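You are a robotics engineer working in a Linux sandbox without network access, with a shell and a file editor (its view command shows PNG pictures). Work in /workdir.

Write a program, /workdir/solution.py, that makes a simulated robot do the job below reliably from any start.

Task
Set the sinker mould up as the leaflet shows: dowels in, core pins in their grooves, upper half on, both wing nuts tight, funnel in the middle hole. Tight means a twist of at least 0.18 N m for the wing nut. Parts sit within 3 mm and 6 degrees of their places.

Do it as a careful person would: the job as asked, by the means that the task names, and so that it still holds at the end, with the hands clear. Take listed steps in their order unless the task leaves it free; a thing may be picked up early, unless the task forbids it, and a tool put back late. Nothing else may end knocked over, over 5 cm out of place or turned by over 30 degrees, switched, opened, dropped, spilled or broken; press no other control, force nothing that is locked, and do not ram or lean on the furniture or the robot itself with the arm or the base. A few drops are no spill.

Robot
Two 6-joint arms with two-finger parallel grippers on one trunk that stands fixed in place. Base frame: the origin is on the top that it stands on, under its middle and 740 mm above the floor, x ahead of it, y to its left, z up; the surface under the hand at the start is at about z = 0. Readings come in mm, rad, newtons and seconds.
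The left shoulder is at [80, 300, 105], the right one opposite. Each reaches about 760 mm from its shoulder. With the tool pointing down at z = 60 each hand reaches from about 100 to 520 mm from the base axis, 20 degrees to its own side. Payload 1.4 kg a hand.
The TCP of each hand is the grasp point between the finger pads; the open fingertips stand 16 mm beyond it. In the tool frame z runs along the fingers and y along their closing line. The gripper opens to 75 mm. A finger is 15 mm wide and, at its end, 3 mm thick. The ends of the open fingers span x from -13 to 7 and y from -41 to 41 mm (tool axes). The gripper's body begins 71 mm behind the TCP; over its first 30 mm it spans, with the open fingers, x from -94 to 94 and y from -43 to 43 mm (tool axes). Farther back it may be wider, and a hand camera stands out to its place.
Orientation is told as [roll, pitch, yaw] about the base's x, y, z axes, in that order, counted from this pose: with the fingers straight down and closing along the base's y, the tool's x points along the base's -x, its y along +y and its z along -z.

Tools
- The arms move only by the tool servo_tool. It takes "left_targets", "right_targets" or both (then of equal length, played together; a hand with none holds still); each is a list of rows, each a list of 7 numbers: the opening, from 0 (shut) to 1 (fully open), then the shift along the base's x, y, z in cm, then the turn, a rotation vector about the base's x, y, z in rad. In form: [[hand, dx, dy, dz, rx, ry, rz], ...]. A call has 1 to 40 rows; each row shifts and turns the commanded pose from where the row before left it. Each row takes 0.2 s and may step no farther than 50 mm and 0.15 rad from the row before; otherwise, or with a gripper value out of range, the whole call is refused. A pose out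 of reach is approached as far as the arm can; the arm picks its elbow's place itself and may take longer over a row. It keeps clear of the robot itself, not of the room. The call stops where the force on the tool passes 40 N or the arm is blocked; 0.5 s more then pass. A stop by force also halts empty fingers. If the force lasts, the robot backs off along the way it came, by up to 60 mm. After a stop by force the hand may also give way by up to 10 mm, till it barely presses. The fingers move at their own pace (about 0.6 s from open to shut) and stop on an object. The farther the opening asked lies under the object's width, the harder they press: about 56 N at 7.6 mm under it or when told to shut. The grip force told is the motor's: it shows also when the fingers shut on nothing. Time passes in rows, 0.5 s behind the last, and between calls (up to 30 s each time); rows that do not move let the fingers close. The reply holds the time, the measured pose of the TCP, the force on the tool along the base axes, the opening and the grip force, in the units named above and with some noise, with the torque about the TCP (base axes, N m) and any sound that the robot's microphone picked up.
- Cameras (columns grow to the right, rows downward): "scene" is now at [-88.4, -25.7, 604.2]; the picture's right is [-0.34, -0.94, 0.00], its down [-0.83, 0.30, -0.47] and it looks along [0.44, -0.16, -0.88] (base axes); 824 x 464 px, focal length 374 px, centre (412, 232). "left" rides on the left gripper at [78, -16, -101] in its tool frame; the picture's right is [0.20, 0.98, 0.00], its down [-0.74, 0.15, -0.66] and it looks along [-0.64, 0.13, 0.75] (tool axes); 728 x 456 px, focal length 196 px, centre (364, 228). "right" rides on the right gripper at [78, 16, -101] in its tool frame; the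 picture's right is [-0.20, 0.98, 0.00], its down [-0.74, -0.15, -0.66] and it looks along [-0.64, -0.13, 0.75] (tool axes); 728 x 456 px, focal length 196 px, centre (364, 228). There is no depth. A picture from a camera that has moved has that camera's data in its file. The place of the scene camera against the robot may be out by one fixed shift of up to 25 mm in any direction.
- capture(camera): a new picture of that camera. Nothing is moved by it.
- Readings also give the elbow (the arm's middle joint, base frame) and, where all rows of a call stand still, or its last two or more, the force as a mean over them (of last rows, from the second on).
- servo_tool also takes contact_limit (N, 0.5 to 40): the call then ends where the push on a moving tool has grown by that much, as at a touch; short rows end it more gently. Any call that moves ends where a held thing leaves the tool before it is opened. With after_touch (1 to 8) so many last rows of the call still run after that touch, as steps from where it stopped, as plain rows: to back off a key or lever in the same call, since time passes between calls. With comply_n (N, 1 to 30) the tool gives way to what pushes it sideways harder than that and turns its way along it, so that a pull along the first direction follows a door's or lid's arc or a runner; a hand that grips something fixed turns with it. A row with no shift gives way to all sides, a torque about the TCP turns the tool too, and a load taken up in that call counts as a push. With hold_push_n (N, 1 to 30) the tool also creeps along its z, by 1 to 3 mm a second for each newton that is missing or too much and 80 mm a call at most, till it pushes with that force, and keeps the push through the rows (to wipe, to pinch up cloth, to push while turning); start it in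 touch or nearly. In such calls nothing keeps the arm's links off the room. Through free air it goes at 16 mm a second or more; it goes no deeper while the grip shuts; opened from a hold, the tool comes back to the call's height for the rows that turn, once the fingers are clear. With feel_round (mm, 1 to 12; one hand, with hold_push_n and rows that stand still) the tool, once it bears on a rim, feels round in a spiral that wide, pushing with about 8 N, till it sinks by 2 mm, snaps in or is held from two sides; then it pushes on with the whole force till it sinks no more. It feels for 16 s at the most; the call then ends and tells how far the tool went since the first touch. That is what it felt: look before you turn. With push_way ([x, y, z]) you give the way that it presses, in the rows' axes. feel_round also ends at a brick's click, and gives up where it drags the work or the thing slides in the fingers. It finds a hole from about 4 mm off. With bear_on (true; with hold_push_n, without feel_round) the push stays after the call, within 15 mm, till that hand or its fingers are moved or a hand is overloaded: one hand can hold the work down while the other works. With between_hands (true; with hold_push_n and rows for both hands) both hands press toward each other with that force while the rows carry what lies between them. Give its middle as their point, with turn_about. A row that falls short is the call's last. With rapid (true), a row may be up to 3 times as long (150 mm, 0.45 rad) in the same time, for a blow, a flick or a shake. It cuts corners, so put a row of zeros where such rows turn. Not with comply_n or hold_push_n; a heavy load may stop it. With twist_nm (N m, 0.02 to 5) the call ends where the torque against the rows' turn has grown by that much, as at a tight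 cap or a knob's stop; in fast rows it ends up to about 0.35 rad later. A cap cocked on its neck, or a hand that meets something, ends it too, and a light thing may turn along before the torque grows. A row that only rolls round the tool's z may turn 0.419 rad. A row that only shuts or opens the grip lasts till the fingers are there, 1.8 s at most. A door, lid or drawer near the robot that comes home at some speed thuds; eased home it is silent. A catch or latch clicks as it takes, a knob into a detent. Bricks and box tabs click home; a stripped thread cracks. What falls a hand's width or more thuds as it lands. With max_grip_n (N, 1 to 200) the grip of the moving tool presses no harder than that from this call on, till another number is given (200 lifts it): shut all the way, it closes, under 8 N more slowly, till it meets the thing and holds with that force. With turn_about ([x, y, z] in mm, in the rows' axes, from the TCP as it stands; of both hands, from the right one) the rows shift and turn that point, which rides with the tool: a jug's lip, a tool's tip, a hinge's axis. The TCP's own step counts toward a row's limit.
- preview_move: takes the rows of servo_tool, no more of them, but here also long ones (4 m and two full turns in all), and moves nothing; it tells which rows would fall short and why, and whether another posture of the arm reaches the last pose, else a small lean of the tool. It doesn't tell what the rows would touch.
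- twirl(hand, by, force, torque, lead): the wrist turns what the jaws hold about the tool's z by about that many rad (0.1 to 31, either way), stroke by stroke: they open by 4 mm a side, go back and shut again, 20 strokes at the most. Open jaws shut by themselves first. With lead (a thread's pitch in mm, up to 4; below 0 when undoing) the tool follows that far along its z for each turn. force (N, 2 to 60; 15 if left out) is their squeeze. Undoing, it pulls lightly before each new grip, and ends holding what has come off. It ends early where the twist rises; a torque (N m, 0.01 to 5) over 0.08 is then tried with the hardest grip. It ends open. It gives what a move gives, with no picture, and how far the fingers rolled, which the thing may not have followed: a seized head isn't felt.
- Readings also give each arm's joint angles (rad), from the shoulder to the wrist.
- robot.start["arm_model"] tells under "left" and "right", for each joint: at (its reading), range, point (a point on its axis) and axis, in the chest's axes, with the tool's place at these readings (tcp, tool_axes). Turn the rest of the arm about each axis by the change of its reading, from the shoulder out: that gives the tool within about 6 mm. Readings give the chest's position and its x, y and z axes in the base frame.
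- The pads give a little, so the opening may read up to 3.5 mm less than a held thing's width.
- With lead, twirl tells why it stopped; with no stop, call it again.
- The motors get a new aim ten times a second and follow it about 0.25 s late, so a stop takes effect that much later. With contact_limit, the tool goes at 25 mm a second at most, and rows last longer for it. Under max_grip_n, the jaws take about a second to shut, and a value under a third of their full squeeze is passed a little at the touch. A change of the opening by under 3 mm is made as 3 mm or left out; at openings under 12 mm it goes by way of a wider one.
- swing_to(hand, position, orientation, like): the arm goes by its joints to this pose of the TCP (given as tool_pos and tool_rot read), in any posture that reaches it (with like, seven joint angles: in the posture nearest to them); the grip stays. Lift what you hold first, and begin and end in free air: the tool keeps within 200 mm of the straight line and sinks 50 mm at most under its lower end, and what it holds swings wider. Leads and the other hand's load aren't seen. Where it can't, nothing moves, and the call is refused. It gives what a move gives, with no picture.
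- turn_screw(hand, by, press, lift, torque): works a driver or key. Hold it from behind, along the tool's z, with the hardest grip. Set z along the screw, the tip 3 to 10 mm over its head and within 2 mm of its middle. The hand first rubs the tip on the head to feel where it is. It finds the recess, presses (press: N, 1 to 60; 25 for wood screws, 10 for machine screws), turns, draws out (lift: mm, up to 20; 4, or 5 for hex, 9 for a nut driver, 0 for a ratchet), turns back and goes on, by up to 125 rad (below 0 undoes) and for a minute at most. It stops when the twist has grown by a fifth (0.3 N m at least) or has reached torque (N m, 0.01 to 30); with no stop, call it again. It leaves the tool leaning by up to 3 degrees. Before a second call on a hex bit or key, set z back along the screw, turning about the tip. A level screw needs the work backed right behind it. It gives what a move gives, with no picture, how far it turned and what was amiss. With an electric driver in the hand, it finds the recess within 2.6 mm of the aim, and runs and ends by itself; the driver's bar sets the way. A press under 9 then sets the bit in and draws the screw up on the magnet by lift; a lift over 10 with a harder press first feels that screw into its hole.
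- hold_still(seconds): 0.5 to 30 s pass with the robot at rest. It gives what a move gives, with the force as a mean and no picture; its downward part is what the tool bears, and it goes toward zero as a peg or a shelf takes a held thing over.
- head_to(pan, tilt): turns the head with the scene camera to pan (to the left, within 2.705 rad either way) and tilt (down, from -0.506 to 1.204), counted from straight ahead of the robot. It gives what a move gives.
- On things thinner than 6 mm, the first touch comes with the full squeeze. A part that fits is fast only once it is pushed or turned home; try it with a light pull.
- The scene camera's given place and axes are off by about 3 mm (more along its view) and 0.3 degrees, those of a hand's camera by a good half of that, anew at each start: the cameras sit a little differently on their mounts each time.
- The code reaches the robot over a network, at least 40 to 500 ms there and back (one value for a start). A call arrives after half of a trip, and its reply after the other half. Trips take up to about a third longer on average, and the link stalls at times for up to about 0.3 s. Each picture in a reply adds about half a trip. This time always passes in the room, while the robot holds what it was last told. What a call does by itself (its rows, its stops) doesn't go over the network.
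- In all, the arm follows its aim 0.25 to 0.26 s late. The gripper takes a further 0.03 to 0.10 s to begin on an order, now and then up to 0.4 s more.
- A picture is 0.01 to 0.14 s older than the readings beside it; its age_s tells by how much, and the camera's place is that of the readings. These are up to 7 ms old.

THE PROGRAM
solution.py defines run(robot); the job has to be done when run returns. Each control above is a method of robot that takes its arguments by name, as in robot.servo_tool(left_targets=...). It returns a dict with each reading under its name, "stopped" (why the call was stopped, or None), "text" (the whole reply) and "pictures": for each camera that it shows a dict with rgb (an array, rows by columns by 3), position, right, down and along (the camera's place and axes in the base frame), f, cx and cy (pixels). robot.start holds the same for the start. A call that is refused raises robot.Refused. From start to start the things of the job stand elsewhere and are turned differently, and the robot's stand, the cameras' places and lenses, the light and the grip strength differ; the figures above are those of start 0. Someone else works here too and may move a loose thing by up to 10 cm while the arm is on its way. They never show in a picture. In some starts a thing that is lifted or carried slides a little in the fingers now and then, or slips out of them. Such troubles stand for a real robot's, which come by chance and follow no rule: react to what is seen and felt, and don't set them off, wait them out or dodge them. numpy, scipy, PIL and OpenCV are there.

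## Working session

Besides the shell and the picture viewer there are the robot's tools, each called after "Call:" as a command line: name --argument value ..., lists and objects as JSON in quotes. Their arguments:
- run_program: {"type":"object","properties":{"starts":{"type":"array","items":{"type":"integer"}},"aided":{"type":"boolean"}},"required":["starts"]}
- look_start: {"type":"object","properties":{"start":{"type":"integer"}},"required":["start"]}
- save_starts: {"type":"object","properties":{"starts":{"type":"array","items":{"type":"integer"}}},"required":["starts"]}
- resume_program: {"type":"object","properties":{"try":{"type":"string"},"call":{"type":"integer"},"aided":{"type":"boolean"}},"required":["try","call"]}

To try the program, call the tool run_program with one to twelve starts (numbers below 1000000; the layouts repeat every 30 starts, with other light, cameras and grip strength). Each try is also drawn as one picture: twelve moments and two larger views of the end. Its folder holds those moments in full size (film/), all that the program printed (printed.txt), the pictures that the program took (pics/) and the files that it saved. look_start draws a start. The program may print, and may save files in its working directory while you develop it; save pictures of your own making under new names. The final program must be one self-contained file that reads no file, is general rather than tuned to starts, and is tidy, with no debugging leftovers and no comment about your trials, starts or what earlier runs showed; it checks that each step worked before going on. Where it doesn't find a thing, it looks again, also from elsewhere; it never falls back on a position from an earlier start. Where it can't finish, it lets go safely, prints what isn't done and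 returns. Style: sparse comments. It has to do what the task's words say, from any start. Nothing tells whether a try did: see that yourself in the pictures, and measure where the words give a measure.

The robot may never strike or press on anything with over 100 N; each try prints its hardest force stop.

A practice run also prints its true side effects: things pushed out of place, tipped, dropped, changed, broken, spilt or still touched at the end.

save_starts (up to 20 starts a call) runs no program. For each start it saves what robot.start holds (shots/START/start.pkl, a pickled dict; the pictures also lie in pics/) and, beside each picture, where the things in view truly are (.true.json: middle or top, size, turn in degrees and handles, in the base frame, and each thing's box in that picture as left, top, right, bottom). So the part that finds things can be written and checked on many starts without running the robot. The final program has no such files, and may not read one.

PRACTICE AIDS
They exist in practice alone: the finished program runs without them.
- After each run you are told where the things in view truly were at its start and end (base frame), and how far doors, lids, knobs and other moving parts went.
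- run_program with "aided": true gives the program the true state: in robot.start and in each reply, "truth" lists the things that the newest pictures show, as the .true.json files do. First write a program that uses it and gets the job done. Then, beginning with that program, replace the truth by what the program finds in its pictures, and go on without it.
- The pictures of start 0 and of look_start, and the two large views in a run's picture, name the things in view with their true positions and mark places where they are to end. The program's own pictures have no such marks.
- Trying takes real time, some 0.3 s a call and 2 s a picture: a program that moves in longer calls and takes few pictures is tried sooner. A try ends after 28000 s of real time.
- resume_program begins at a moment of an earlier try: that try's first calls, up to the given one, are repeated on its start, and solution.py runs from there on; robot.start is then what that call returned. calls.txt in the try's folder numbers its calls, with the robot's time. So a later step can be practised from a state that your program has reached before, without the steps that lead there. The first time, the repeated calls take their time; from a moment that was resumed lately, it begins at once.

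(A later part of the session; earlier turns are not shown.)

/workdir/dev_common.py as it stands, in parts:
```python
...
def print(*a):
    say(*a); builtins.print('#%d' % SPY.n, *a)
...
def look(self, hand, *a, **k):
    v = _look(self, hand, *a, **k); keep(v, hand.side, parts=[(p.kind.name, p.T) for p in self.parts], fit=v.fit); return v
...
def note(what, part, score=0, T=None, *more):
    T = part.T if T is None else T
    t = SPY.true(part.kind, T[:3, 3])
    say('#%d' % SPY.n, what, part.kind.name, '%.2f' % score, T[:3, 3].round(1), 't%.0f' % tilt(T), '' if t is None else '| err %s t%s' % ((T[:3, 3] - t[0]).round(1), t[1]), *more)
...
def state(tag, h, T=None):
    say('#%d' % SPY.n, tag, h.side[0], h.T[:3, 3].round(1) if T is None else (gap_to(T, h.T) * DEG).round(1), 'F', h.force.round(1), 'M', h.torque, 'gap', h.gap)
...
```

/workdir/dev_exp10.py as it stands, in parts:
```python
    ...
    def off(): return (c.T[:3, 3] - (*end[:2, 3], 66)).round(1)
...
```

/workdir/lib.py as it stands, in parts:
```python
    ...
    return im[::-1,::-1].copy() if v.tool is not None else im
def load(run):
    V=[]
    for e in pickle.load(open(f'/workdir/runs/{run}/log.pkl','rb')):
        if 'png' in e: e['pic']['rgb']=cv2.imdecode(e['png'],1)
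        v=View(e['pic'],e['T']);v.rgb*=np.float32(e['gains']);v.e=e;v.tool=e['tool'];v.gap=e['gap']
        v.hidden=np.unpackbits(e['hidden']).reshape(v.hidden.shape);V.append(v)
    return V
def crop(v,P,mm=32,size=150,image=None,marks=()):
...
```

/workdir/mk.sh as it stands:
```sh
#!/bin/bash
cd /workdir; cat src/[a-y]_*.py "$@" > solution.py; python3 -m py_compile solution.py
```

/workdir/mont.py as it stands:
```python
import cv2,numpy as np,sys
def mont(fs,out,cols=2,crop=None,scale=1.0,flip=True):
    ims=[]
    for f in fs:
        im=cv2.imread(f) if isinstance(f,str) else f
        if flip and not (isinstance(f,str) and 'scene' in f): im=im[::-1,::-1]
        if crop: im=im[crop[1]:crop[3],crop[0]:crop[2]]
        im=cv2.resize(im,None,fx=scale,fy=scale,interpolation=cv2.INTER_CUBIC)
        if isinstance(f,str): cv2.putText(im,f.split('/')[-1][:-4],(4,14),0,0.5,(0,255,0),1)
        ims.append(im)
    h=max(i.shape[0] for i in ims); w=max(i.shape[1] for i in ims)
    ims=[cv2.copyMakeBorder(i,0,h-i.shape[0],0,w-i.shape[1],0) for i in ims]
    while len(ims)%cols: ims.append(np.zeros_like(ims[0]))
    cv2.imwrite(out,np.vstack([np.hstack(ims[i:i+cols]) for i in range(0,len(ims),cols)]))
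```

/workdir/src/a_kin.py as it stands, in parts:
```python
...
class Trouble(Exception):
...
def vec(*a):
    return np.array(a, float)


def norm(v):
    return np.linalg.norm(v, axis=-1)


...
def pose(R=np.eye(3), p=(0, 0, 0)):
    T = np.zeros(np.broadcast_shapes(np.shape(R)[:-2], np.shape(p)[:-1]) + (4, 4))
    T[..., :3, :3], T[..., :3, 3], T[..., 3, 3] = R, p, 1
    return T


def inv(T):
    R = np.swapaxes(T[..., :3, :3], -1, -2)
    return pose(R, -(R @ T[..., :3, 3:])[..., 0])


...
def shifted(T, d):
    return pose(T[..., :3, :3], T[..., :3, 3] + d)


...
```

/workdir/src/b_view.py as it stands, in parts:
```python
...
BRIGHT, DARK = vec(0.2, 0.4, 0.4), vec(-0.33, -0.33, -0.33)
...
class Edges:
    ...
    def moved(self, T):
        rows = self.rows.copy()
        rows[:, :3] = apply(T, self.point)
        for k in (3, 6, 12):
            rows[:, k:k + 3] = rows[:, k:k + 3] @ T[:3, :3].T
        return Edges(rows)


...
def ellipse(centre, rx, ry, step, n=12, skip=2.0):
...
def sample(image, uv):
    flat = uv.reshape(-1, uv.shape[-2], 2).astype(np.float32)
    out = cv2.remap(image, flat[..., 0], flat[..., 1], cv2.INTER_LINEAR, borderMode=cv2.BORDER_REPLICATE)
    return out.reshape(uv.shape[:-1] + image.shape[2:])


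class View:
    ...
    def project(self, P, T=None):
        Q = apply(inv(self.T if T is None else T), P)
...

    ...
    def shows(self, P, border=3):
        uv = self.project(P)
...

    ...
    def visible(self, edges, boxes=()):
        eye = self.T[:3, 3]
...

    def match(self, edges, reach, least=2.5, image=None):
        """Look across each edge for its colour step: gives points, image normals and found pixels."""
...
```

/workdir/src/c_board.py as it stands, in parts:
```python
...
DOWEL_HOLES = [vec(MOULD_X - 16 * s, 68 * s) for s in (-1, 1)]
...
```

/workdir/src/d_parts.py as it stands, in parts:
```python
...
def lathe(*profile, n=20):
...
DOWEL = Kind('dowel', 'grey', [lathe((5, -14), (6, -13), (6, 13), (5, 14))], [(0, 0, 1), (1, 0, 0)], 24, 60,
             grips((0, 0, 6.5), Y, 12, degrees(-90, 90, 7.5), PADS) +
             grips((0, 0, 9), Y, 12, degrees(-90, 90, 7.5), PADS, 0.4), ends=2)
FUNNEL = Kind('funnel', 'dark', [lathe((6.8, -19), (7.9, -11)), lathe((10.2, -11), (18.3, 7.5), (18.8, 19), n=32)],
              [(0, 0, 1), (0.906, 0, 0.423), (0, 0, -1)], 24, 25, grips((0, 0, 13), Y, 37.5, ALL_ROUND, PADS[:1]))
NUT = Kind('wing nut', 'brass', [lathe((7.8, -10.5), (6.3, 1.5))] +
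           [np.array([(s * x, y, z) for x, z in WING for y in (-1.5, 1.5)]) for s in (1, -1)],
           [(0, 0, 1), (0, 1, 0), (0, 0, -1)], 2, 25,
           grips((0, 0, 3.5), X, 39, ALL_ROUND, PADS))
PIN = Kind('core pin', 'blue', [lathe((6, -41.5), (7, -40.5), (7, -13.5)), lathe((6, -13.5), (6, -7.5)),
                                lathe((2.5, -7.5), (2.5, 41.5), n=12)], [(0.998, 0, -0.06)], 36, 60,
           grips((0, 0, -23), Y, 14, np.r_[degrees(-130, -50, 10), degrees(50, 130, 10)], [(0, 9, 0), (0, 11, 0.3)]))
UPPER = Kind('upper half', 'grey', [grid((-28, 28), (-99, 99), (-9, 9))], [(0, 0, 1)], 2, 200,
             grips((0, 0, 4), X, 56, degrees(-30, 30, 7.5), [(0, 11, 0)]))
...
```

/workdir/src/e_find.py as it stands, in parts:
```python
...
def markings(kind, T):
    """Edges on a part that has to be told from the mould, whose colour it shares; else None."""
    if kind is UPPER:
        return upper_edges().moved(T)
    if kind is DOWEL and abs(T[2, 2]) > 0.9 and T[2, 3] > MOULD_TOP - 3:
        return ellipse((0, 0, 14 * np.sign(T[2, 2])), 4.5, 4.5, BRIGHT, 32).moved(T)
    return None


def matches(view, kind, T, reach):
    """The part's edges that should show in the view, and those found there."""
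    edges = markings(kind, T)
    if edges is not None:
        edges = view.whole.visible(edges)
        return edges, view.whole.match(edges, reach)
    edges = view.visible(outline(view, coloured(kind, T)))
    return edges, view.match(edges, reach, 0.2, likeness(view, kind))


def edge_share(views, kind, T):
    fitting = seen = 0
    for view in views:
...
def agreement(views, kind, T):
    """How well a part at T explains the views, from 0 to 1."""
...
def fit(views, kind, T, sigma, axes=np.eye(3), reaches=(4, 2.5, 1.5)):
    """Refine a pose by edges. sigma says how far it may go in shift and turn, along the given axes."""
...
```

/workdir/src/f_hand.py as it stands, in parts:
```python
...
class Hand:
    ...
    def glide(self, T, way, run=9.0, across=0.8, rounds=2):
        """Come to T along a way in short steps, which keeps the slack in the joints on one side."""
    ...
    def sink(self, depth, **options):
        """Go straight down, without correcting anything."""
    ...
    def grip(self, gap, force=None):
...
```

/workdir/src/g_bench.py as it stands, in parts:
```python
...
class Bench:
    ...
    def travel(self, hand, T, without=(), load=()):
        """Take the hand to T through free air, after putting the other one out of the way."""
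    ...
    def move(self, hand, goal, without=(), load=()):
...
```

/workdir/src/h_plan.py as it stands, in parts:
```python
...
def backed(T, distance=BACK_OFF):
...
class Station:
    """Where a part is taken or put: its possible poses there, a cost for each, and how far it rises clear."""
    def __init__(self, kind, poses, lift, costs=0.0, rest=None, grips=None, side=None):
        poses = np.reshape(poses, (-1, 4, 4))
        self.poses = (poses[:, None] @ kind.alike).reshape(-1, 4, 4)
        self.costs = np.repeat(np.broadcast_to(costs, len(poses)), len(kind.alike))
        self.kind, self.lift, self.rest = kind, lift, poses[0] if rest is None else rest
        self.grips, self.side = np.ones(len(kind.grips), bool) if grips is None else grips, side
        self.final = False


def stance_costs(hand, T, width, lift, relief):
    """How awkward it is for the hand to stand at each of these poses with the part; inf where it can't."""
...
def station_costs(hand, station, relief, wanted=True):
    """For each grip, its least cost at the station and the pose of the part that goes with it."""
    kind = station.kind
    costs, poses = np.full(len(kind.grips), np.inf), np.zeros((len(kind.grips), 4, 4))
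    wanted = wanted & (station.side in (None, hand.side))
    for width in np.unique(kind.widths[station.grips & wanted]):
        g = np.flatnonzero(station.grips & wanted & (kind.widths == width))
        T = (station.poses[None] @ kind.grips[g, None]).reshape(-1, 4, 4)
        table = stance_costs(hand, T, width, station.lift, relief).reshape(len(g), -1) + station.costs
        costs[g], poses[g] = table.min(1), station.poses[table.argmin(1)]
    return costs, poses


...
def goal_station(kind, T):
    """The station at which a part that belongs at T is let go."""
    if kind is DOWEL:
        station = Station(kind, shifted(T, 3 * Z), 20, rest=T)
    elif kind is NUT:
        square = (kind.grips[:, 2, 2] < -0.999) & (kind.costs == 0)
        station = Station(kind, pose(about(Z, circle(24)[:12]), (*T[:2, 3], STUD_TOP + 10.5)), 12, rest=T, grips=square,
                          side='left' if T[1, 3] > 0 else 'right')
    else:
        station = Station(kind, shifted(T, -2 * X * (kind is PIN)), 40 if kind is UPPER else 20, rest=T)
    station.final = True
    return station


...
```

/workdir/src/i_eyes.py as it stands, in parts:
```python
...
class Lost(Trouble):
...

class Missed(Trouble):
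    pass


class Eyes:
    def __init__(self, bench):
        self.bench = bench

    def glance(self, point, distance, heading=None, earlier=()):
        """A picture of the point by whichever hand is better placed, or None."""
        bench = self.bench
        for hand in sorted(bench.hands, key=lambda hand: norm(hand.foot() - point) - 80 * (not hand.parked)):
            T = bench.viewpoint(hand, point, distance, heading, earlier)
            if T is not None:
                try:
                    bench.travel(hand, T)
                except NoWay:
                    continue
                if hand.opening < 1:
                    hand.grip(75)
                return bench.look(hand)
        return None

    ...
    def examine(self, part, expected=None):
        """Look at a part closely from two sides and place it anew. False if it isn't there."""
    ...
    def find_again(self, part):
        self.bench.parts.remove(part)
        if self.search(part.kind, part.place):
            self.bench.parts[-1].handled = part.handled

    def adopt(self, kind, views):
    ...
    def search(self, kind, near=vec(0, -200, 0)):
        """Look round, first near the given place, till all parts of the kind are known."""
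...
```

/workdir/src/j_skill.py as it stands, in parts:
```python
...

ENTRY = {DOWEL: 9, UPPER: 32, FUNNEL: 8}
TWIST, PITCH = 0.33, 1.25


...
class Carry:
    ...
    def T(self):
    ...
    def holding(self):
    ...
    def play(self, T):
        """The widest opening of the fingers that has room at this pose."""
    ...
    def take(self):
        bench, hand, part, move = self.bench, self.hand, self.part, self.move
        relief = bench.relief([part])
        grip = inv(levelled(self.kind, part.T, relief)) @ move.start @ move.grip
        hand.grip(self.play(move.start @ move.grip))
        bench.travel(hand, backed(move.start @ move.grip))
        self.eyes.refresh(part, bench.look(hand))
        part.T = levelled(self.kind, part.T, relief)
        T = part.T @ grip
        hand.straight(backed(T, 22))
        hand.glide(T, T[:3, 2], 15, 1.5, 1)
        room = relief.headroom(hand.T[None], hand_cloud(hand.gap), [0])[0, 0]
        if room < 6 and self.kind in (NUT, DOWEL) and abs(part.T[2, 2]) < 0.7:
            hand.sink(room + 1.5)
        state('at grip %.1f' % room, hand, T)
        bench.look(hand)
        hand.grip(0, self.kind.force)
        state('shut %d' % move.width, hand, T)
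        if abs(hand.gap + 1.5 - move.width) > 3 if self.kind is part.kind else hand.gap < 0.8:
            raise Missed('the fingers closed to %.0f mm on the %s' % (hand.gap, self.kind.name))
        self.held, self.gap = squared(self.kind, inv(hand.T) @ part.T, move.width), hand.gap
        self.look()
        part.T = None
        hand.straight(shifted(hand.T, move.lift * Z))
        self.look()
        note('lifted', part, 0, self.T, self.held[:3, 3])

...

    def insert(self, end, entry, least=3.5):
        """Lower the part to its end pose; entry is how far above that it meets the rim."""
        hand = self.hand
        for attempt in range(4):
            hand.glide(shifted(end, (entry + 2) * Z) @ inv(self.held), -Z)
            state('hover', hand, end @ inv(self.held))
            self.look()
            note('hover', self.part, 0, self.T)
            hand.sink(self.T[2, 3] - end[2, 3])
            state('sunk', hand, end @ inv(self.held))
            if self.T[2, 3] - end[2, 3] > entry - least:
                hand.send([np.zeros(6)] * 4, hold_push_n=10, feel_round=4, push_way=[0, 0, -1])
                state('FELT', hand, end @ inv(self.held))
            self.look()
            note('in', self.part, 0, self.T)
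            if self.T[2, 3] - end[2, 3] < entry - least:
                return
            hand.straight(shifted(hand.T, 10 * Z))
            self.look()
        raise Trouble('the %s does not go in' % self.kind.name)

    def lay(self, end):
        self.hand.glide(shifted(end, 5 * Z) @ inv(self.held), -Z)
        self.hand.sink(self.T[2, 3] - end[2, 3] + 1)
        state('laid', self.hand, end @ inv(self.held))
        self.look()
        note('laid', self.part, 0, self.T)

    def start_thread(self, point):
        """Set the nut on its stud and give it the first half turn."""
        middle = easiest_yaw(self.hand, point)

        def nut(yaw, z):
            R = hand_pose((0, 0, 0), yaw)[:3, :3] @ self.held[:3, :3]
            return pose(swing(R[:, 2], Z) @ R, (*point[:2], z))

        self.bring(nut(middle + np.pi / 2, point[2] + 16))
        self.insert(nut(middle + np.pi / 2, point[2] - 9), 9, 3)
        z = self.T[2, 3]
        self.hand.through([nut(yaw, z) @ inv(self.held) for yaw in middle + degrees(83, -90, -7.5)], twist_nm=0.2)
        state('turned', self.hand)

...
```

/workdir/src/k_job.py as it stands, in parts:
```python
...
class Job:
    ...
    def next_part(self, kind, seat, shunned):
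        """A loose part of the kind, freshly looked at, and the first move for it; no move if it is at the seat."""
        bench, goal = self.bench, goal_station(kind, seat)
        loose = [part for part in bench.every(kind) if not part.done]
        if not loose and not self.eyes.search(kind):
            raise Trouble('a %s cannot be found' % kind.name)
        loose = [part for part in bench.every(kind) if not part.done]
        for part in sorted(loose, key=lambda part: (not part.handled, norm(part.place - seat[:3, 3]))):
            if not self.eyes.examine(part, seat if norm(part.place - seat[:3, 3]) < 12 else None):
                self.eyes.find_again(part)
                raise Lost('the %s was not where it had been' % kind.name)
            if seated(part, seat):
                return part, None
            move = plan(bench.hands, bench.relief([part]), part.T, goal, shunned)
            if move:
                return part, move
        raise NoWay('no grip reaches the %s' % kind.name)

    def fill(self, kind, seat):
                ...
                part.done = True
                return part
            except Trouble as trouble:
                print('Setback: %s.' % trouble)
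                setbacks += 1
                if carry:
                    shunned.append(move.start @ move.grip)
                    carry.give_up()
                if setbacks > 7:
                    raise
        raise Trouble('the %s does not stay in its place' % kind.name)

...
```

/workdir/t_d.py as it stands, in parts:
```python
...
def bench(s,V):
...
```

```bash
cd /workdir; for s in 0 2; do grep -v examine runs/021_start$s/notes.txt | cut -c1-170 | sed 's/  */ /g'; done
```

```text
#45 refresh dowel 0.82 [ 15.3 -141.1 27.6] t0 | err [ 0.3 -0.1 -0.4] t0
#50 at grip 10.5 r [-1.2 0.2 -1.8 -0.3 0.4 0.2] F [-2.6 -1.7 0. ] M [ 0.01 -0.04 -0.04] gap 30.2
#52 shut 12 r [-0.1 -0.5 -1.9 -0.2 0.3 -0.1] F [0.9 0.1 0.9] M [ 0. -0.01 0.04] gap 10.4
#55 lifted dowel 0.00 [ 14.8 -141.6 42.9] t0 | err [-0.2 0.4 -0.1] t0 [ 0.19 0. 11.65]
#57 brought dowel 0.00 [-44. -69.5 82.4] t0 | err [ 0. 0.5 -0.6] t0
#66 hover dowel 0.00 [-44.3 -67.9 68.5] t0 | err [-0.3 0.1 -0.5] t0
0 0 [ 0.6 -0.2 2.3] plain [ 0.5 -0.4 -4.2]
1 0 [-0.7 0.7 3.3] plain [-0.3 0.4 -6.1]
2 0 [0.5 0.6 2.2] plain [ 0.4 -0.3 -5.8]
3 0 [ 0.3 -0.1 1.7] [-0.5 0.5 -2.4] [0.49 0.32 0.42] feel [-1.7 1.8 -9.1] 2.0 [-0.79 -1.14 9.52] None 
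4 0 [ 0.1 -0.3 3.7] plain [ 0.2 -0.4 -2.7]
5 0 [-1.5 -0.9 3.6] plain [-0.3 0.6 -3.4]
#128 hover dowel 0.00 [-43.6 -68.7 68. ] t0 | err [0.4 0.3 0. ] t0
6 1.5 [ 1.1 -1.3 3.3] [ 1.3 -1.7 -0.6] [1.09 1.71 6.54] own [ 3.4 -1.5 -0.4] 1.0 [1.5 0.6 4.3] None
7 1.5 [-1.5 0.2 2.1] plain [-1.2 0.8 -4.2]
8 1.5 [-1.5 -0.1 1.6] plain [-0.4 0.3 -4.3]
9 1.5 [ 1.9 -0.4 2.6] [ 1.9 0.4 -0.7] [1.79 1.48 6.96] feel [ 0.4 2.8 -1.5] 3.0 [-0.73 -0.9 9.89] None 
10 1.5 [ 0.2 -1.5 3.5] [ 0.9 -1. -1.4] [-0.29 0.18 2.26] own [-0.3 0.7 -6.7] 1.0 [ 1.9 0.5 -0.2] None
11 1.5 [-0.6 -0.1 3. ] plain [-0.2 0.5 -5. ]
#176 hover dowel 0.00 [-45.8 -66.7 67.8] t0 | err [ 0.2 0.3 -0.2] t0
12 2.5 [-1.7 2.1 2.4] [-0.4 2.1 -0.1] [1.78 1.96 3.68] own [-1.1 1.3 -5.3] 1.0 [ 0.8 -0.2 0.6] None
13 2.5 [ 1. -3.1 1.8] [ 1.1 -3.1 -0.5] [1.11 1.61 5.43] feel [-0.7 -0.4 -1.2] 3.0 [-0.76 -0.77 9.86] None 
14 2.5 [0.2 2. 3.3] plain [-0.9 1.2 -3.6]
15 2.5 [-1.8 1.3 1.8] [-1.4 1.6 -2.1] [1.35 0.18 2.33] feel [-2.4 2.7 -8.9] 3.0 [-0.31 -1.22 9.64] None 
16 2.5 [1.5 0.6 2.5] [ 1.9 2. -0.3] [0.41 0.31 3.93] own [ 4.1 -0. -0.5] 1.0 [1.3 0.3 3.5] None
17 2.5 [-2.1 2.4 1. ] [-0.9 3. -0.5] [0.31 0.68 4.22] feel [-2.6 5.3 -1.3] 3.0 [-0.67 -1.04 9.89] None 
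#250 hover dowel 0.00 [-42.8 -65. 68.4] t0 | err [ 0.2 -0. -0.6] t0
18 3.5 [0.8 3.3 3.2] [ 0.8 4.8 -1.1] [0.76 0.68 4.22] own [ 3.7 2.7 -1. ] 1.0 [1.9 0.6 4.9] None
19 3.5 [-0.4 4.2 2.1] [-1.1 3.5 -1.1] [2.06 0.83 5.3 ] feel [-1.9 5. -1.8] 3.0 [-0.41 -0.89 9.86] None 
20 3.5 [-0.3 -3.8 2.8] [-0.1 -3. -1.2] [0.62 0.16 3.54] own [ 0.6 -0.2 -4.7] 1.0 [1.4 1.1 0.4] None
21 3.5 [-0.9 2.7 2.4] [-0.5 3.8 -1.2] [1.23 1.07 3.98] feel [-1.6 6. -2. ] 3.0 [-0.78 -0.96 9.8 ] None 
22 3.5 [-3.9 -0.4 1.7] [-3.8 0.3 -1.4] [1.16 0.86 3.72] own [-0.3 0.9 -5.7] 0.0 [ 2. 0.2 -0.5] None
23 3.5 [ 3.2 -0.3 1.6] [ 3.3 -1.3 -1.1] [0.14 0.02 3.74] feel [ 1.3 1.4 -2.3] 3.0 [-0.69 -0.87 9.86] None 
#301 hover dowel 0.00 [-40.4 -67.9 69.7] t0 | err [-0.4 0.1 -1.3] t1
24 5 [ 4.7 -0.9 4.2] [ 4.6 -1.6 -1. ] [1.53 1.87 4.13] own [ 7.4 -2.2 -1. ] 0.0 [1.9 0.9 3.2] None
25 5 [ 0.8 -3.4 3.4] [-1.1 -4.2 -1. ] [2.81 1.58 6.03] feel [-1.8 -2.4 -1.8] 3.0 [-0.9 -0.91 9.9 ] None 
26 5 [-4.5 -1. 2.6] [-3.8 -0.7 -0.9] [1.11 1.62 3.2 ] own [-2.8 -4.4 -0.9] 1.0 [ 1.7 -0.1 1.3] None
27 5 [-2.1 5.1 1.7] [-1. 5.4 -0.9] [0.61 1.1 3.58] feel [-2.6 7.5 -1.9] 3.0 [-0.59 -0.81 9.86] None 
28 5 [2.7 4. 4.1] [ 2.8 4.5 -1. ] [0.07 0.12 3.87] own [ 4.8 3.9 -0.9] 1.0 [3.9 3.5 4.2] None
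29 5 [ 5. -1.7 2.2] [ 4.8 -1.3 -1. ] [1.09 1.03 5.27] feel [ 3.1 1.4 -2.1] 3.0 [-0.6 -0.66 9.81] None 
#360 end dowel 0.00 [-41.6 -66.1 64.8] t2 | err [-0.6 -0.1 -1.2] t2
#364 hover r [-0.8 0.1 12.7 0.1 0.4 -0. ] F [4.3 3.8 0.6] M [-0.06 0.1 0.01] gap 10.4
#365 hover dowel 0.00 [-46.8 -66.8 68.6] t1 | err [ 0.2 0.2 -1.4] t1
#366 sunk r [-2.7 1.3 6.8 0.5 0.4 -0. ] F [1.9 1.7 5.4] M [-0.05 0.06 0.01] gap 10.4
 #367 servo_tool STOP stopped in row 4 (right hand): it sank and bears again, or is held from two sides; the commanded pose is now the measured one []
#367 FELT r [-0.5 -1. 0.6 2.2 -0. -0.1] F [-0.7 -0.6 9.8] M [-0.03 0.08 0.04] gap 10.4
#368 in dowel 0.00 [-44. -68.1 58.3] t2 | err [-0. -0.1 -1.7] t2
#45 refresh dowel 0.72 [ 128.3 -140.7 27.5] t0 | err [ 0.3 0.3 -0.5] t0
#50 at grip 13.7 r [ 1.2 0.7 1.7 0.2 -0.2 -0.2] F [0.3 1.1 1.2] M [-0.02 0.06 0.01] gap 30.2
#52 shut 12 r [ 1.3 0.8 2.5 0.5 -0.2 0.1] F [2.1 0.7 1. ] M [0.03 0.04 0. ] gap 10.4
#55 lifted dowel 0.00 [ 125.8 -141.7 39.9] t1 | err [ 0.8 0.3 -1.1] t1 [ 2.74 0. 15.68]
#57 brought dowel 0.00 [-41.4 -66.7 83.9] t0 | err [ 0.6 0.3 -1.1] t0
#66 hover dowel 0.00 [-44.8 -67.4 68.8] t0 | err [ 0.2 0.6 -1.2] t0
0 0 [-0.8 0. 2.1] plain [ 0.3 0. -5.4]
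1 0 [-0.1 0. 1.7] plain [ 0.2 -0.1 -3.8]
2 0 [ 0.4 -0.6 1.5] plain [ 0.5 0.8 -3.9]
3 0 [0.1 0.1 2. ] plain [ 0.8 0.3 -2.6]
4 0 [ 0.3 -0.1 1.5] plain [ 0. 0.2 -5.6]
5 0 [0.3 0.7 4.4] plain [ 1. 0.5 -4.1]
#115 hover dowel 0.00 [-43.1 -68.9 67.4] t0 | err [ 0.9 0.1 -0.6] t0
6 1.5 [ 1.1 -1.1 2.1] [ 1.6 -0.9 -2.5] [-0.28 0.62 0.98] own [ 0.5 0.2 -5.7] 1.0 [ 1.4 1. -0.1] None
7 1.5 [-1.6 1.2 0.6] plain [-0.4 1.2 -4. ]
8 1.5 [-1.5 -0.4 2.1] plain [-0.3 0.7 -3.6]
9 1.5 [1.7 0.6 1.4] [ 2.7 1.3 -1.4] [0.15 0.12 3.9 ] feel [ 1.1 3.9 -2.6] 3.0 [-0.88 -0.83 9.81] None 
10 1.5 [ 0.1 -2.1 1.4] [ 0.7 -1.5 -1.4] [-0.54 -0.32 2.99] own [ 0.3 0.6 -4.7] 1.0 [1.3 1.6 0. ] None
11 1.5 [-1.3 -0.5 2.1] plain [-0.7 0.3 -2.9]
#167 hover dowel 0.00 [-44.6 -65.9 70. ] t0 | err [ 0.4 0.1 -1. ] t0
12 2.5 [-0.6 1.7 2.7] plain [-0.3 1.1 -4.2]
 #183 servo_tool STOP stopped in row 4 (right hand): it sank and bears again, or is held from two sides; the commanded pose is now the measured one []
13 2.5 [ 0.4 -2.6 2.2] [ 1.3 -1.8 -1.3] [1.16 0.9 6.19] feel [ 1.2 -0.1 -12.4] 2.0 [-1.14 -1.24 9.56] stopped in row 4 (right hand): it sank and bears again, or is h
14 2.5 [-1.8 1.6 -0.5] [-1.8 1.7 -1.3] [1.54 1.54 4.25] own [ 0.4 0.3 -4.1] 1.0 [2.8 2.8 1.2] None
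 #201 servo_tool STOP stopped in row 4 (right hand): it sank and bears again, or is held from two sides; the commanded pose is now the measured one []
15 2.5 [-2.5 0.8 2.5] [-1.6 1.1 -1.5] [0.88 0.81 5.61] feel [ 1.1 -0.7 -12.6] 1.0 [-0.67 -0.55 9.23] stopped in row 4 (right hand): it sank and bears again, or is h
16 2.5 [1.6 1.9 1.7] plain [ 1. 1.6 -3. ]
 #218 servo_tool STOP stopped in row 4 (right hand): it sank and bears again, or is held from two sides; the commanded pose is now the measured one []
17 2.5 [-1.8 1.1 3.6] [-1.7 1.5 -1.6] [2.1 1.74 3.77] feel [ 1.2 -0.4 -12.5] 1.0 [-1.17 -1.19 9.54] stopped in row 4 (right hand): it sank and bears again, or is h
#224 hover dowel 0.00 [-43.4 -64.9 68. ] t0 | err [ 0.6 0.1 -2. ] t1
18 3.5 [0.8 3.2 2. ] [ 0. 2.6 -2.1] [0.38 0.06 3.05] own [ 0.4 1.1 -7.8] 1.0 [0.8 0.4 0.8] None
19 3.5 [-0.7 3.3 2.1] [-0. 4.2 -2.1] [1.1 0.73 3.23] feel [-1.2 6.2 -3.2] 3.0 [-0.66 -0.95 9.8 ] None 
20 3.5 [ 0.4 -3. 2.2] [ 0.3 -2.8 -2.3] [1.24 1.75 2.91] own [ 3.8 -1.9 -2.1] 1.0 [1.3 1.5 0.1] None
21 3.5 [-0.8 3.4 1.6] [-0. 3.7 -2.3] [0.26 0.23 3.23] feel [-1.5 6.2 -3.3] 3.0 [-0.71 -0.88 9.74] None 
22 3.5 [-3.9 -0.2 2.2] [-3.3 0.4 -2.2] [1.32 1.5 1.96] own [-0.7 1. -4.9] 1.0 [ 2.5 0.4 -0.3] None
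23 3.5 [ 3. -1. 1.4] [ 3.4 0.9 -2. ] [1.61 1.67 0.89] feel [ 2.5 3.8 -3.6] 3.0 [-0.79 -0.76 9.64] None 
#283 hover dowel 0.00 [-39.9 -68. 68.4] t0 | err [ 0.1 -0. -1.6] t1
24 5 [ 5.1 -0.8 2.8] [ 4.4 -1. -2.2] [0.98 0.76 4. ] own [ 7.7 0.2 -1.9] 1.0 [3.1 2.1 4.5] None
25 5 [-0.2 -5.4 1.2] [-0.9 -5.7 -2.1] [1.6 1.21 5.06] feel [-1.9 -3.8 -3.3] 3.0 [-0.59 -0.74 9.82] None 
26 5 [-4.7 -1.4 2.9] [-4.8 -1.8 -2.1] [1.18 2.05 2.74] own [-0.4 0.9 -5.9] 1.0 [2.3 1.8 0.3] None
27 5 [-0.7 4.9 0.9] [-0.1 5.9 -2. ] [1.64 1.1 2.85] feel [-1.1 8.1 -3.1] 3.0 [-0.61 -1.12 9.8 ] None 
28 5 [3.2 3.8 2.5] [ 4. 4.4 -2.1] [1.18 1.51 4.01] own [ 5.9 2.1 -2.3] 1.0 [1.7 1.2 3.4] None
29 5 [ 4.9 -1. 3. ] [ 4.4 -1.2 -2.1] [0.94 1.91 3.2 ] feel [ 2.7 2. -3.3] 3.0 [-0.96 -0.89 9.79] None 
#326 end dowel 0.00 [-41.5 -65.7 63.9] t2 | err [ 0.5 0.3 -2.1] t1
#330 hover r [-0.1 0. 11.4 0. -0. 0. ] F [0.8 1.7 0.1] M [-0.04 0.04 0.04] gap 10.4
#331 hover dowel 0.00 [-45.9 -66.3 67.9] t0 | err [ 0.1 -0.3 -2.1] t1
#332 sunk r [-0.4 1.2 5.1 0.2 -0.2 0.2] F [1.7 0.8 2.7] M [-0.03 0.05 0. ] gap 10.4
#333 in dowel 0.00 [-43.6 -67. 62.1] t0 | err [ 0.4 -0. -1.9] t0
```

```bash
cd /workdir && python3 - <<'EOF'
p='src/j_skill.py'; s=open(p).read()
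a=s.index("    def insert("); b=s.index("    def lay(")
s=s[:a]+'''    def aim(self, T):
        """Come down to T, look, and come down again if that shows the part to be off."""
        for _ in range(2):
            self.hand.glide(T @ inv(self.held), -Z)
            self.look()
            note('hover', self.part, 0, self.T, (self.T - T)[:3, 3].round(1))
            if norm((self.T - T)[:2, 3]) < 0.95:
                return
        self.hand.glide(T @ inv(self.held), -Z)

    def insert(self, end, entry, least=4.5):
        """Lower the part to its end pose; entry is how far above that it meets the rim. If it does, try beside."""
        hand = self.hand
        for k, offset in enumerate(HOPS):
            hover = shifted(end, offset + (entry + 3) * Z)
            self.aim(hover) if k < 2 else hand.glide(hover @ inv(self.held), -Z)
            hand.sink(self.T[2, 3] - end[2, 3] - max(entry - 9, 0))
            state('sunk' + ' AGAIN' * bool(k), hand, end @ inv(self.held))
            if not self.holding():
                raise Lost('the %s slipped out of the fingers' % self.kind.name)
            if self.T[2, 3] - end[2, 3] < entry - least:
                if entry > 9:
                    hand.sink(entry - 9)
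                self.look()
                note('in', self.part, 0, self.T)
                return
            hand.sink(-14)
        raise Trouble('the %s does not go in' % self.kind.name)

'''+s[b:]
s=s.replace("TWIST, PITCH = 0.33, 1.25\n","HOPS = np.vstack([0 * Z, 0 * Z, lathe((2.4, 0), n=6)[[0, 3, 1, 4, 2, 5]], 0 * Z, lathe((4.4, 0), n=10)])\nTWIST, PITCH = 0.33, 1.25\n")
s=s.replace("        hand.grip(self.play(move.start @ move.grip))\n        bench.travel(hand, backed(move.start @ move.grip))","        hand.opening = self.play(move.start @ move.grip) / 75\n        bench.travel(hand, backed(move.start @ move.grip))")
s=s.replace("ENTRY = {DOWEL: 9, UPPER: 32, FUNNEL: 8}","ENTRY = {DOWEL: 9, UPPER: 33, FUNNEL: 9}")
s=s.replace("nut(middle + np.pi / 2, point[2] - 9), 9, 3)","nut(middle + np.pi / 2, point[2] - 9), 9, 3.5)")
open(p,'w').write(s)

p='src/h_plan.py'; s=open(p).read()
s=s.replace("table = stance_costs(hand, T, width, station.lift, relief).reshape(len(g), -1) + station.costs",
"table = stance_costs(hand, T, width, station.lift, relief) + station.upright * (1 + T[:, 2, 2])\n        table = table.reshape(len(g), -1) + station.costs")
s=s.replace("        self.final = False\n","        self.final, self.upright = False, 0\n")
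s=s.replace("    station.final = True\n","    station.final, station.upright = True, 5 if kind is PIN else 35\n")
s=s.replace("station = Station(kind, shifted(T, -2 * X * (kind is PIN)), 40 if kind is UPPER else 20, rest=T)",
"station = Station(kind, shifted(T, {PIN: -2 * X, UPPER: -Z, FUNNEL: -Z}[kind]), 40 if kind is UPPER else 20, rest=T)")
open(p,'w').write(s)

p='src/k_job.py'; s=open(p).read()
s=s.replace("            raise Trouble('a %s cannot be found' % kind.name)","            raise Gone('a %s cannot be found' % kind.name)")
s=s.replace("                if setbacks > 7:","                if setbacks > 5 or isinstance(trouble, Gone):")
s=s.replace("            if not self.eyes.examine(part, seat if norm(part.place - seat[:3, 3]) < 12 else None):",
"            unsure = part.handled or kind is NUT or not part.views\n            if unsure and not self.eyes.examine(part, seat if norm(part.place - seat[:3, 3]) < 12 else None):")
open(p,'w').write(s)
p='src/i_eyes.py'; s=open(p).read()
s=s.replace('''class Missed(Trouble):
    pass
''','''class Missed(Trouble):
    pass


class Gone(Trouble):
    pass
''')
s=s.replace('''        if self.search(part.kind, part.place):
            self.bench.parts[-1].handled = part.handled
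''','''        if not self.search(part.kind, part.place):
            raise Gone('a %s cannot be found' % part.kind.name)
        self.bench.parts[-1].handled = part.handled
''')
s=s.replace('''                try:
                    bench.travel(hand, T)
                except NoWay:
                    continue
                if hand.opening < 1:
                    hand.grip(75)
''','''                try:
                    hand.opening = 1.0
                    bench.travel(hand, T)
                except NoWay:
                    continue
''')
open(p,'w').write(s)
EOF
sed -n '/def glance/,/return None/p' src/i_eyes.py; ./mk.sh dev_common.py
```

```text
    def glance(self, point, distance, heading=None, earlier=()):
        """A picture of the point by whichever hand is better placed, or None."""
        bench = self.bench
        for hand in sorted(bench.hands, key=lambda hand: norm(hand.foot() - point) - 80 * (not hand.parked)):
            T = bench.viewpoint(hand, point, distance, heading, earlier)
            if T is not None:
                try:
                    hand.opening = 1.0
                    bench.travel(hand, T)
                except NoWay:
                    continue
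                return bench.look(hand)
        return None
```

Call:
run_program --starts '[0,2]' --aided true

```text
start 0: the program ran to its end; ended at 609 s after 312 calls; force stops 0; side effects: none; picture: runs/022_start0/film.png
truly, at the start (base frame, mm): core pin middle [267.0, 210.0, 28.0], turned -90.0 degrees; core pin middle [267.0, 160.0, 28.0], turned -90.0 degrees; core pin middle [382.0, 210.0, 28.0], turned -90.0 degrees; core pin middle [382.0, 160.0, 28.0], turned -90.0 degrees; steel dowel middle [355.0, -141.0, 28.0], turned 32.0 degrees; steel dowel middle [220.0, -281.0, 6.0], turned 180.0 degrees; upper mould half middle [405.0, 0.0, 30.0], turned -90.0 degrees; pouring funnel middle [306.0, -172.0, 33.0], turned 29.0 degrees; wing nut middle [357.0, -291.0, 8.0], turned -91.0 degrees; wing nut middle [299.0, -241.0, 22.0], turned -115.0 degrees; casting board middle [340.0, 0.0, 14.0], turned -90.0 degrees; sinker mould middle [266.0, 0.0, 49.0], turned -90.0 degrees; mould leaflet middle [622.0, -29.0, 133.0], turned -88.0 degrees
truly, at the end (base frame, mm): core pin middle [267.0, 210.0, 28.0], turned -90.0 degrees; core pin middle [267.0, 160.0, 28.0], turned -90.0 degrees; core pin middle [382.0, 210.0, 28.0], turned -90.0 degrees; core pin middle [382.0, 160.0, 28.0], turned -90.0 degrees; steel dowel middle [296.0, -68.0, 54.0], turned -40.0 degrees; steel dowel middle [220.0, -281.0, 6.0], turned 180.0 degrees; upper mould half middle [405.0, 0.0, 30.0], turned -90.0 degrees; pouring funnel middle [306.0, -172.0, 33.0], turned 29.0 degrees; wing nut middle [357.0, -291.0, 8.0], turned -91.0 degrees; wing nut middle [298.0, -243.0, 22.0], turned -115.0 degrees
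#308 Setback: a dowel cannot be found.
#308 Cannot go on: a dowel cannot be found.
#312 Not done: dowel, dowel, core pin, core pin, core pin, core pin, upper half, wing nut, wing nut, funnel.

start 2: the program ran to its end; ended at 649 s after 323 calls; force stops 0; side effects: none; picture: runs/022_start2/film.png
truly, at the start (base frame, mm): core pin middle [267.0, 210.0, 28.0], turned -90.0 degrees; core pin middle [267.0, 160.0, 28.0], turned -90.0 degrees; core pin middle [382.0, 210.0, 28.0], turned -90.0 degrees; core pin middle [382.0, 160.0, 28.0], turned -90.0 degrees; steel dowel middle [468.0, -141.0, 28.0], turned 94.0 degrees; steel dowel middle [437.0, -138.0, 28.0], turned 53.0 degrees; upper mould half middle [405.0, 0.0, 30.0], turned -90.0 degrees; pouring funnel middle [301.0, -241.0, 33.0], turned -50.0 degrees; wing nut middle [169.0, -120.0, 7.0], turned -139.0 degrees; wing nut middle [480.0, -196.0, 22.0], turned -8.0 degrees; casting board middle [340.0, 0.0, 14.0], turned -90.0 degrees; sinker mould middle [266.0, 0.0, 49.0], turned -90.0 degrees; mould leaflet middle [628.0, 27.0, 133.0], turned -89.0 degrees
truly, at the end (base frame, mm): core pin middle [267.0, 210.0, 28.0], turned -90.0 degrees; core pin middle [267.0, 160.0, 28.0], turned -90.0 degrees; core pin middle [382.0, 210.0, 28.0], turned -90.0 degrees; core pin middle [382.0, 160.0, 28.0], turned -90.0 degrees; steel dowel middle [264.0, 68.0, 54.0], turned 81.0 degrees; steel dowel middle [296.0, -68.0, 54.0], turned -22.0 degrees; upper mould half middle [405.0, 0.0, 30.0], turned -90.0 degrees; pouring funnel middle [301.0, -241.0, 33.0], turned -50.0 degrees; wing nut middle [169.0, -120.0, 7.0], turned -139.0 degrees; wing nut middle [478.0, -196.0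, 22.0], turned -8.0 degrees
#319 Setback: a dowel cannot be found.
#319 Cannot go on: a dowel cannot be found.
#323 Not done: dowel, core pin, core pin, core pin, core pin, upper half, wing nut, wing nut, funnel.
```

```bash
cd /workdir; cat > sh.sh <<'EOF'
#!/bin/bash
# sh.sh run pattern
grep -E "${2:-PLAN|STOP|Setback|AGAIN|twists|confirm|Cannot|Not done|set up}" /workdir/runs/$1/notes.txt | sed 's/  */ /g; s/\[ /[/g' | cut -c1-${3:-150}
EOF
chmod +x sh.sh; for s in 0 2; do ./sh.sh 022_start$s; done
```

```text
PLAN dowel 4.7 right 12 15,-142,41 y115 p7 r0 -> -44,-68,70 y45 p7 r0 True
Setback: a dowel cannot be found.
Cannot go on: a dowel cannot be found.
Not done: dowel, dowel, core pin, core pin, core pin, core pin, upper half, wing nut, wing nut, funnel.
PLAN dowel 5.2 right 12 97,-137,41 y121 p0 r0 -> -44,-68,70 y45 p0 r0 True
PLAN dowel 8.1 right 12 126,-142,46 y53 p7 r0 -> -77,66,75 y45 p7 r0 True
Setback: a dowel cannot be found.
Cannot go on: a dowel cannot be found.
Not done: dowel, core pin, core pin, core pin, core pin, upper half, wing nut, wing nut, funnel.
```

```bash
cd /workdir && ./sh.sh 022_start0 . | sed -n '13,30p'; ./sh.sh 022_start2 . | sed -n '13,42p'; cat > t_e.py <<'EOF'
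exec(open('lib.py').read())
ims=[]
for run,P in (('022_start0',(-44,-68,66)),('022_start2',(-76,68,66))):
    V=load(run); n=int([l for l in open(f'runs/{run}/notes.txt') if ' in dowel' in l][-1].split()[0][1:])
    for v in [v for v in V if v.e['n']>n][:3]:
        im=crop(v,P,22,300,marks=[ellipse((*P[:2],68),4.5,4.5,BRIGHT,16).point]); ims.append(im)
mont(ims,'pics/m.png',3,None,1,False)
EOF
python3 t_e.py
```

```text
#49 at grip 11.1 r [-1.4 0.4 -1.1 0.1 -0. 0.2] F [1. -0.4 0.6] M [-0.01 0.05 0.02] gap 30.2
#51 shut 12 r [-1. -0.6 -1.6 0. 0.2 -0.1] F [0.9 -0.1 0.8] M [0. 0.06 0.03] gap 10.4
#54 lifted dowel 0.00 [13.4 -142. 41.4] t1 | err [0.4 -1. -0.6] t1 [0.54 0. 11.9 ]
#56 brought dowel 0.00 [-44. -70.1 85. ] t0 | err [0. -0.1 0. ] t0
#61 hover dowel 0.00 [-43.1 -67.7 69.2] t0 | err [-0.1 -0.7 0.2] t0 [0.9 0.3 0.2]
#62 sunk r [-0. -0.4 1.8 0. 0. -0.1] F [-0.3 0.1 0.6] M [-0.05 0.02 -0.02] gap 10.4
#63 in dowel 0.00 [-44.2 -68.4 58.8] t0 | err [-0.2 -0.4 -0.2] t0
#67 examine dowel 0.78 [-43.4 -68.1 54.2] t0 | err [0.6 -0.1 0.2] t0
#69 examine dowel 0.61 [-42.9 -67.8 53.1] t1 | err [1.1 0.2 -0.9] t0
#71 examine dowel 0.49 [-43.1 -67.9 53. ] t0 | err [0.9 0.1 -1. ] t0
#87 examine dowel 0.84 [-51.1 -66.3 66. ] t0 | err [-7.1 1.7 12. ] t0
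#89 examine dowel 0.51 [-51.1 -66.4 66. ] t0 | err [-7.1 1.6 12. ] t0
#91 examine dowel 0.41 [-51.1 -66.3 66. ] t0 | err [-7.1 1.7 12. ] t0
#93 examine dowel 0.28 [190.6 -176.3 12. ] t90 | err [234.6 -108.3 -42. ] t0
#95 examine dowel 0.21 [190.6 -176.3 12. ] t90 | err [234.6 -108.3 -42. ] t0
#104 examine dowel 0.38 [-54.5 -70.3 66. ] t0 | err [-10.5 -2.3 12. ] t0
#106 examine dowel 0.29 [-55.9 -69.7 66. ] t0 | err [-11.9 -1.7 12. ] t0
#117 examine dowel 0.00 [250. -257.6 6. ] t90 | err [294. -189.6 -48. ] t0
#49 at grip 13.6 r [-0.3 1.4 0.7 0.1 0.1 0. ] F [2.7 2.8 1. ] M [-0.01 0.06 0.01] gap 30.2
#51 shut 12 r [0.3 0.3 0.1 -0.1 0.1 -0.2] F [1.2 0.6 1. ] M [0. 0.03 0.02] gap 10.4
#54 lifted dowel 0.00 [96.3 -137.8 38.8] t1 | err [0.3 0.2 -0.2] t1 [0.11 0. 13.63]
#56 brought dowel 0.00 [-43.6 -69.3 86.2] t1 | err [0.4 0.7 -0.8] t1
#61 hover dowel 0.00 [-45.2 -66.2 68.2] t0 | err [0.8 0.8 -0.8] t0 [-1.2 1.8 -0.8]
#66 hover dowel 0.00 [-44.2 -68.7 69.1] t0 | err [0.8 0.3 -0.9] t0 [-0.2 -0.7 0.1]
#67 sunk r [0.7 -0.6 1.2 0.4 -0.2 -0.1] F [0.1 0.9 0.7] M [-0.08 0. 0. ] gap 10.4
#68 in dowel 0.00 [-43.4 -67.8 58.2] t1 | err [0.6 0.2 -0.8] t1
#72 examine dowel 0.65 [-44. -68.1 54.5] t0 | err [0. -0.1 0.5] t0
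#74 examine dowel 0.55 [-43.2 -67.3 52.4] t0 | err [0.8 0.7 -1.6] t0
#76 examine dowel 0.61 [-43.5 -67.5 52.4] t0 | err [0.5 0.5 -1.6] t0
PLAN dowel 8.1 right 12 126,-142,46 y53 p7 r0 -> -77,66,75 y45 p7 r0 True
#78 refresh dowel 0.79 [128.2 -140.8 27.5] t0 | err [0.2 0.2 -0.5] t0
#83 at grip 18.9 r [0.4 0.8 1.5 0.1 -0.1 0.1] F [7.4 2.3 0.7] M [-0.04 0.05 0.02] gap 30.6
#85 shut 12 r [0.9 -2.1 -1.7 0. 0.3 -0.3] F [1.5 0.8 0.5] M [-0.06 0.01 0.01] gap 10.4
#88 lifted dowel 0.00 [128.7 -141.3 43.3] t0 | err [0.7 0.7 0.3] t1 [-1.76 0. 17.39]
#90 brought dowel 0.00 [-74.5 68.6 82.2] t1 | err [0.5 0.6 0.2] t1
#99 hover dowel 0.00 [-76.1 68.4 69.1] t0 | err [0.9 0.4 0.1] t0 [-0.1 0.4 0.1]
#100 sunk r [1.3 -0.1 -0.5 -0.1 0.1 -0.1] F [1. 1.6 0.9] M [-0.03 0. -0.02] gap 10.4
#101 in dowel 0.00 [-75.5 68.5 55.8] t0 | err [0.5 0.5 -0.2] t2
#106 examine dowel 0.38 [-76.5 66.6 53.6] t0 | err [-0.5 -1.4 -0.4] t0
#108 examine dowel 0.62 [-75.4 66.9 52.8] t0 | err [0.6 -1.1 -1.2] t0
#110 examine dowel 0.48 [-75.2 66.9 52.5] t1 | err [0.8 -1.1 -1.5] t0
#159 examine dowel 0.00 [192. -168.9 18. ] t90 | err [236. -100.9 -36. ] t0
#161 examine dowel 0.16 [202.2 -163. 23. ] t90 | err [246.2 -95. -31. ] t0
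#163 examine dowel 0.00 [235. -154.9 84. ] t90 | err [279. -86.9 30. ] t0
#165 examine dowel 0.00 [235. -154.9 84. ] t90 | err [279. -86.9 30. ] t0
#176 examine dowel 0.08 [66.2 -79.9 53. ] t0 | err [110.2 -11.9 -1. ] t0
#178 examine dowel 0.23 [70.3 -79.5 53. ] t0 | err [114.3 -11.5 -1. ] t0
#180 examine dowel 0.16 [83.6 -75.7 53. ] t0 | err [127.6 -7.7 -1. ] t0
```

View /workdir/pics/m.png

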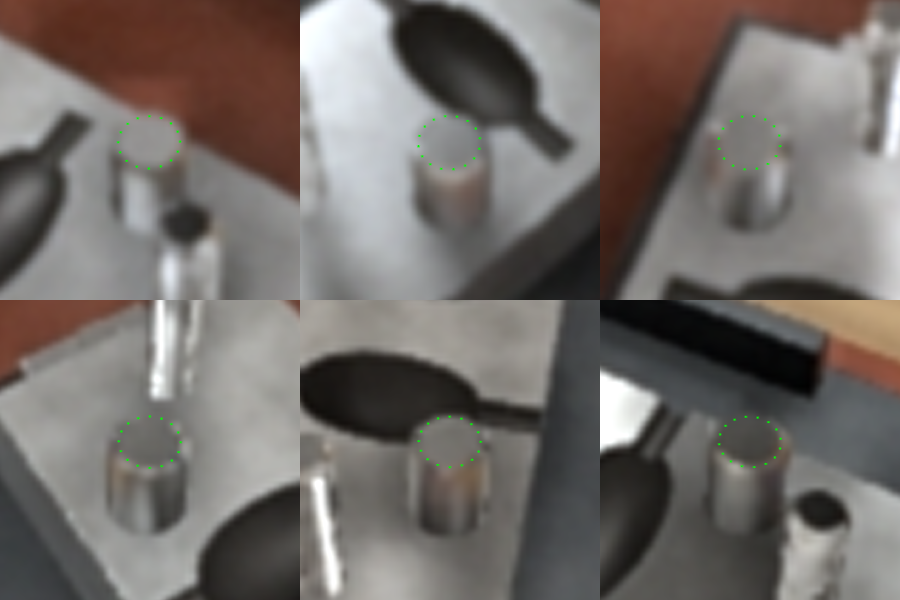

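```bash
cd /workdir && python3 - <<'EOF'
p='src/e_find.py'; s=open(p).read()
s=s.replace("return ellipse((0, 0, 14 * np.sign(T[2, 2])), 4.5, 4.5, BRIGHT, 32).moved(T)","return ellipse((0, 0, 14 * np.sign(T[2, 2])), 4.9, 4.9, BRIGHT, 32).moved(T)")
s=s.replace('''    if edges is not None:
        edges = view.whole.visible(edges)
        return edges, view.whole.match(edges, reach)
''','''    if edges is not None:
        view, middle = view.whole, edges.point.mean(0)
        edges = view.visible(edges)
        if kind is UPPER:
            return edges, view.match(edges, reach)
        face = np.median(sample(view.rgb, view.project(middle + lathe((1.2, 0), (2.5, 0), n=8))), axis=0)
        unlike = cv2.transform(cv2.absdiff(view.rgb, (*map(float, face), 0)), np.full((1, 3), 1 / 3))
        return edges, view.match(edges, reach, 0.2, 1 / (1 + (unlike / TAU) ** 2))
''')
open(p,'w').write(s)
EOF
cat > t_e.py <<'EOF'
exec(open('lib.py').read())
import sys
D=[]
for run in ('022_start0','022_start2','020_start0'):
    V=load(run)[:90]
    for x,y in DOWEL_HOLES:
        P=vec(x,y,54); near=[v for v in V if v.tool is not None and v.gap>70 and v.shows(P+14*Z) and norm(v.T[:3,3]-P)<190]
        near=[(v,any(t['name']=='steel dowel' and norm(t['centre']-P)<3 for t in v.e['truth'])) for v in near]
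        for has in (True,False):
            vs=[v for v,h in near if h==has][:6]
            for a,b in zip(vs,vs[1:]): D.append((has,P,[a,b]))
    del V
for TAU in (5,8,12):
  for r in (4.6,5.0,5.4):
    markings=lambda kind,T: ellipse((0,0,14),r,r,BRIGHT,32).moved(T)
    out={True:[],False:[],'hi':[]};dz=[]
    for has,P,vs in D:
        res=[]
        for z in (0,4,8,12):
            T=fit(vs,DOWEL,pose(p=P+z*Z),(1,1,2,.001,.001,.001),reaches=(2.5,1.5,1.5)); res.append(agreement(vs,DOWEL,T))
            if z==0 and has: dz.append(T[:3,3]-P)
        out[has].append(res[0] if has else max(res))
        if has: out['hi'].append(max(res[2:]))
    print(TAU,r,'yes',np.percentile(out[True],[0,20,50]),'high',np.percentile(out['hi'],[50,100]),'no',np.percentile(out[False],[50,100]),np.mean(dz,0),np.std(dz,0),len(out[True]),len(out[False]))
EOF
python3 t_e.py
```

```text
bash:  4048 Killed                     python3 t_e.py
```

```bash
cd /workdir && python3 - <<'EOF'
s=open('lib.py').read()
s=s.replace("def load(run):\n    V=[]\n    for e in pickle.load(open(f'/workdir/runs/{run}/log.pkl','rb')):\n","def load(run,pick=lambda e:True):\n    V=[]\n    for e in pickle.load(open(f'/workdir/runs/{run}/log.pkl','rb')):\n        if not pick(e): continue\n")
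open('lib.py','w').write(s)
s=open('t_e.py').read()
s=s.replace("V=load(run)[:90]","V=load(run,lambda e:e['n']<330 and e['tool'] is not None and e['gap']>70 and norm(e['T'][:3,3]-(-60,0,54))<230)")
open('t_e.py','w').write(s)
EOF
python3 t_e.py
```

```text
5 4.6 yes [0.51 0.62 0.78] high [0.39 0.54] no [0.32 0.46] [ 0.12 -0.05 -0.32] [0.25 0.2  0.51] 20 16
5 5.0 yes [0.33 0.43 0.51] high [0.36 0.54] no [0.29 0.43] [-0.06 -0.12 -0.87] [0.32 0.5  0.91] 20 16
5 5.4 yes [0.3  0.36 0.41] high [0.28 0.49] no [0.28 0.42] [-0.2  -0.01 -1.02] [0.57 0.66 0.94] 20 16
8 4.6 yes [0.62 0.72 0.84] high [0.36 0.55] no [0.33 0.49] [ 0.14 -0.07 -0.24] [0.24 0.19 0.46] 20 16
8 5.0 yes [0.36 0.47 0.56] high [0.36 0.59] no [0.29 0.46] [ 0.28  0.1  -0.73] [0.3  0.42 0.94] 20 16
8 5.4 yes [0.32 0.38 0.44] high [0.33 0.55] no [0.28 0.43] [-0.18 -0.06 -0.91] [0.6  0.65 0.69] 20 16
12 4.6 yes [0.64 0.74 0.86] high [0.38 0.72] no [0.31 0.43] [ 0.14 -0.06 -0.18] [0.22 0.19 0.44] 20 16
12 5.0 yes [0.41 0.55 0.59] high [0.34 0.64] no [0.27 0.45] [ 0.31  0.19 -0.55] [0.24 0.37 0.9 ] 20 16
12 5.4 yes [0.33 0.4  0.49] high [0.32 0.59] no [0.25 0.45] [-0.1  -0.02 -0.74] [0.57 0.68 0.75] 20 16
```

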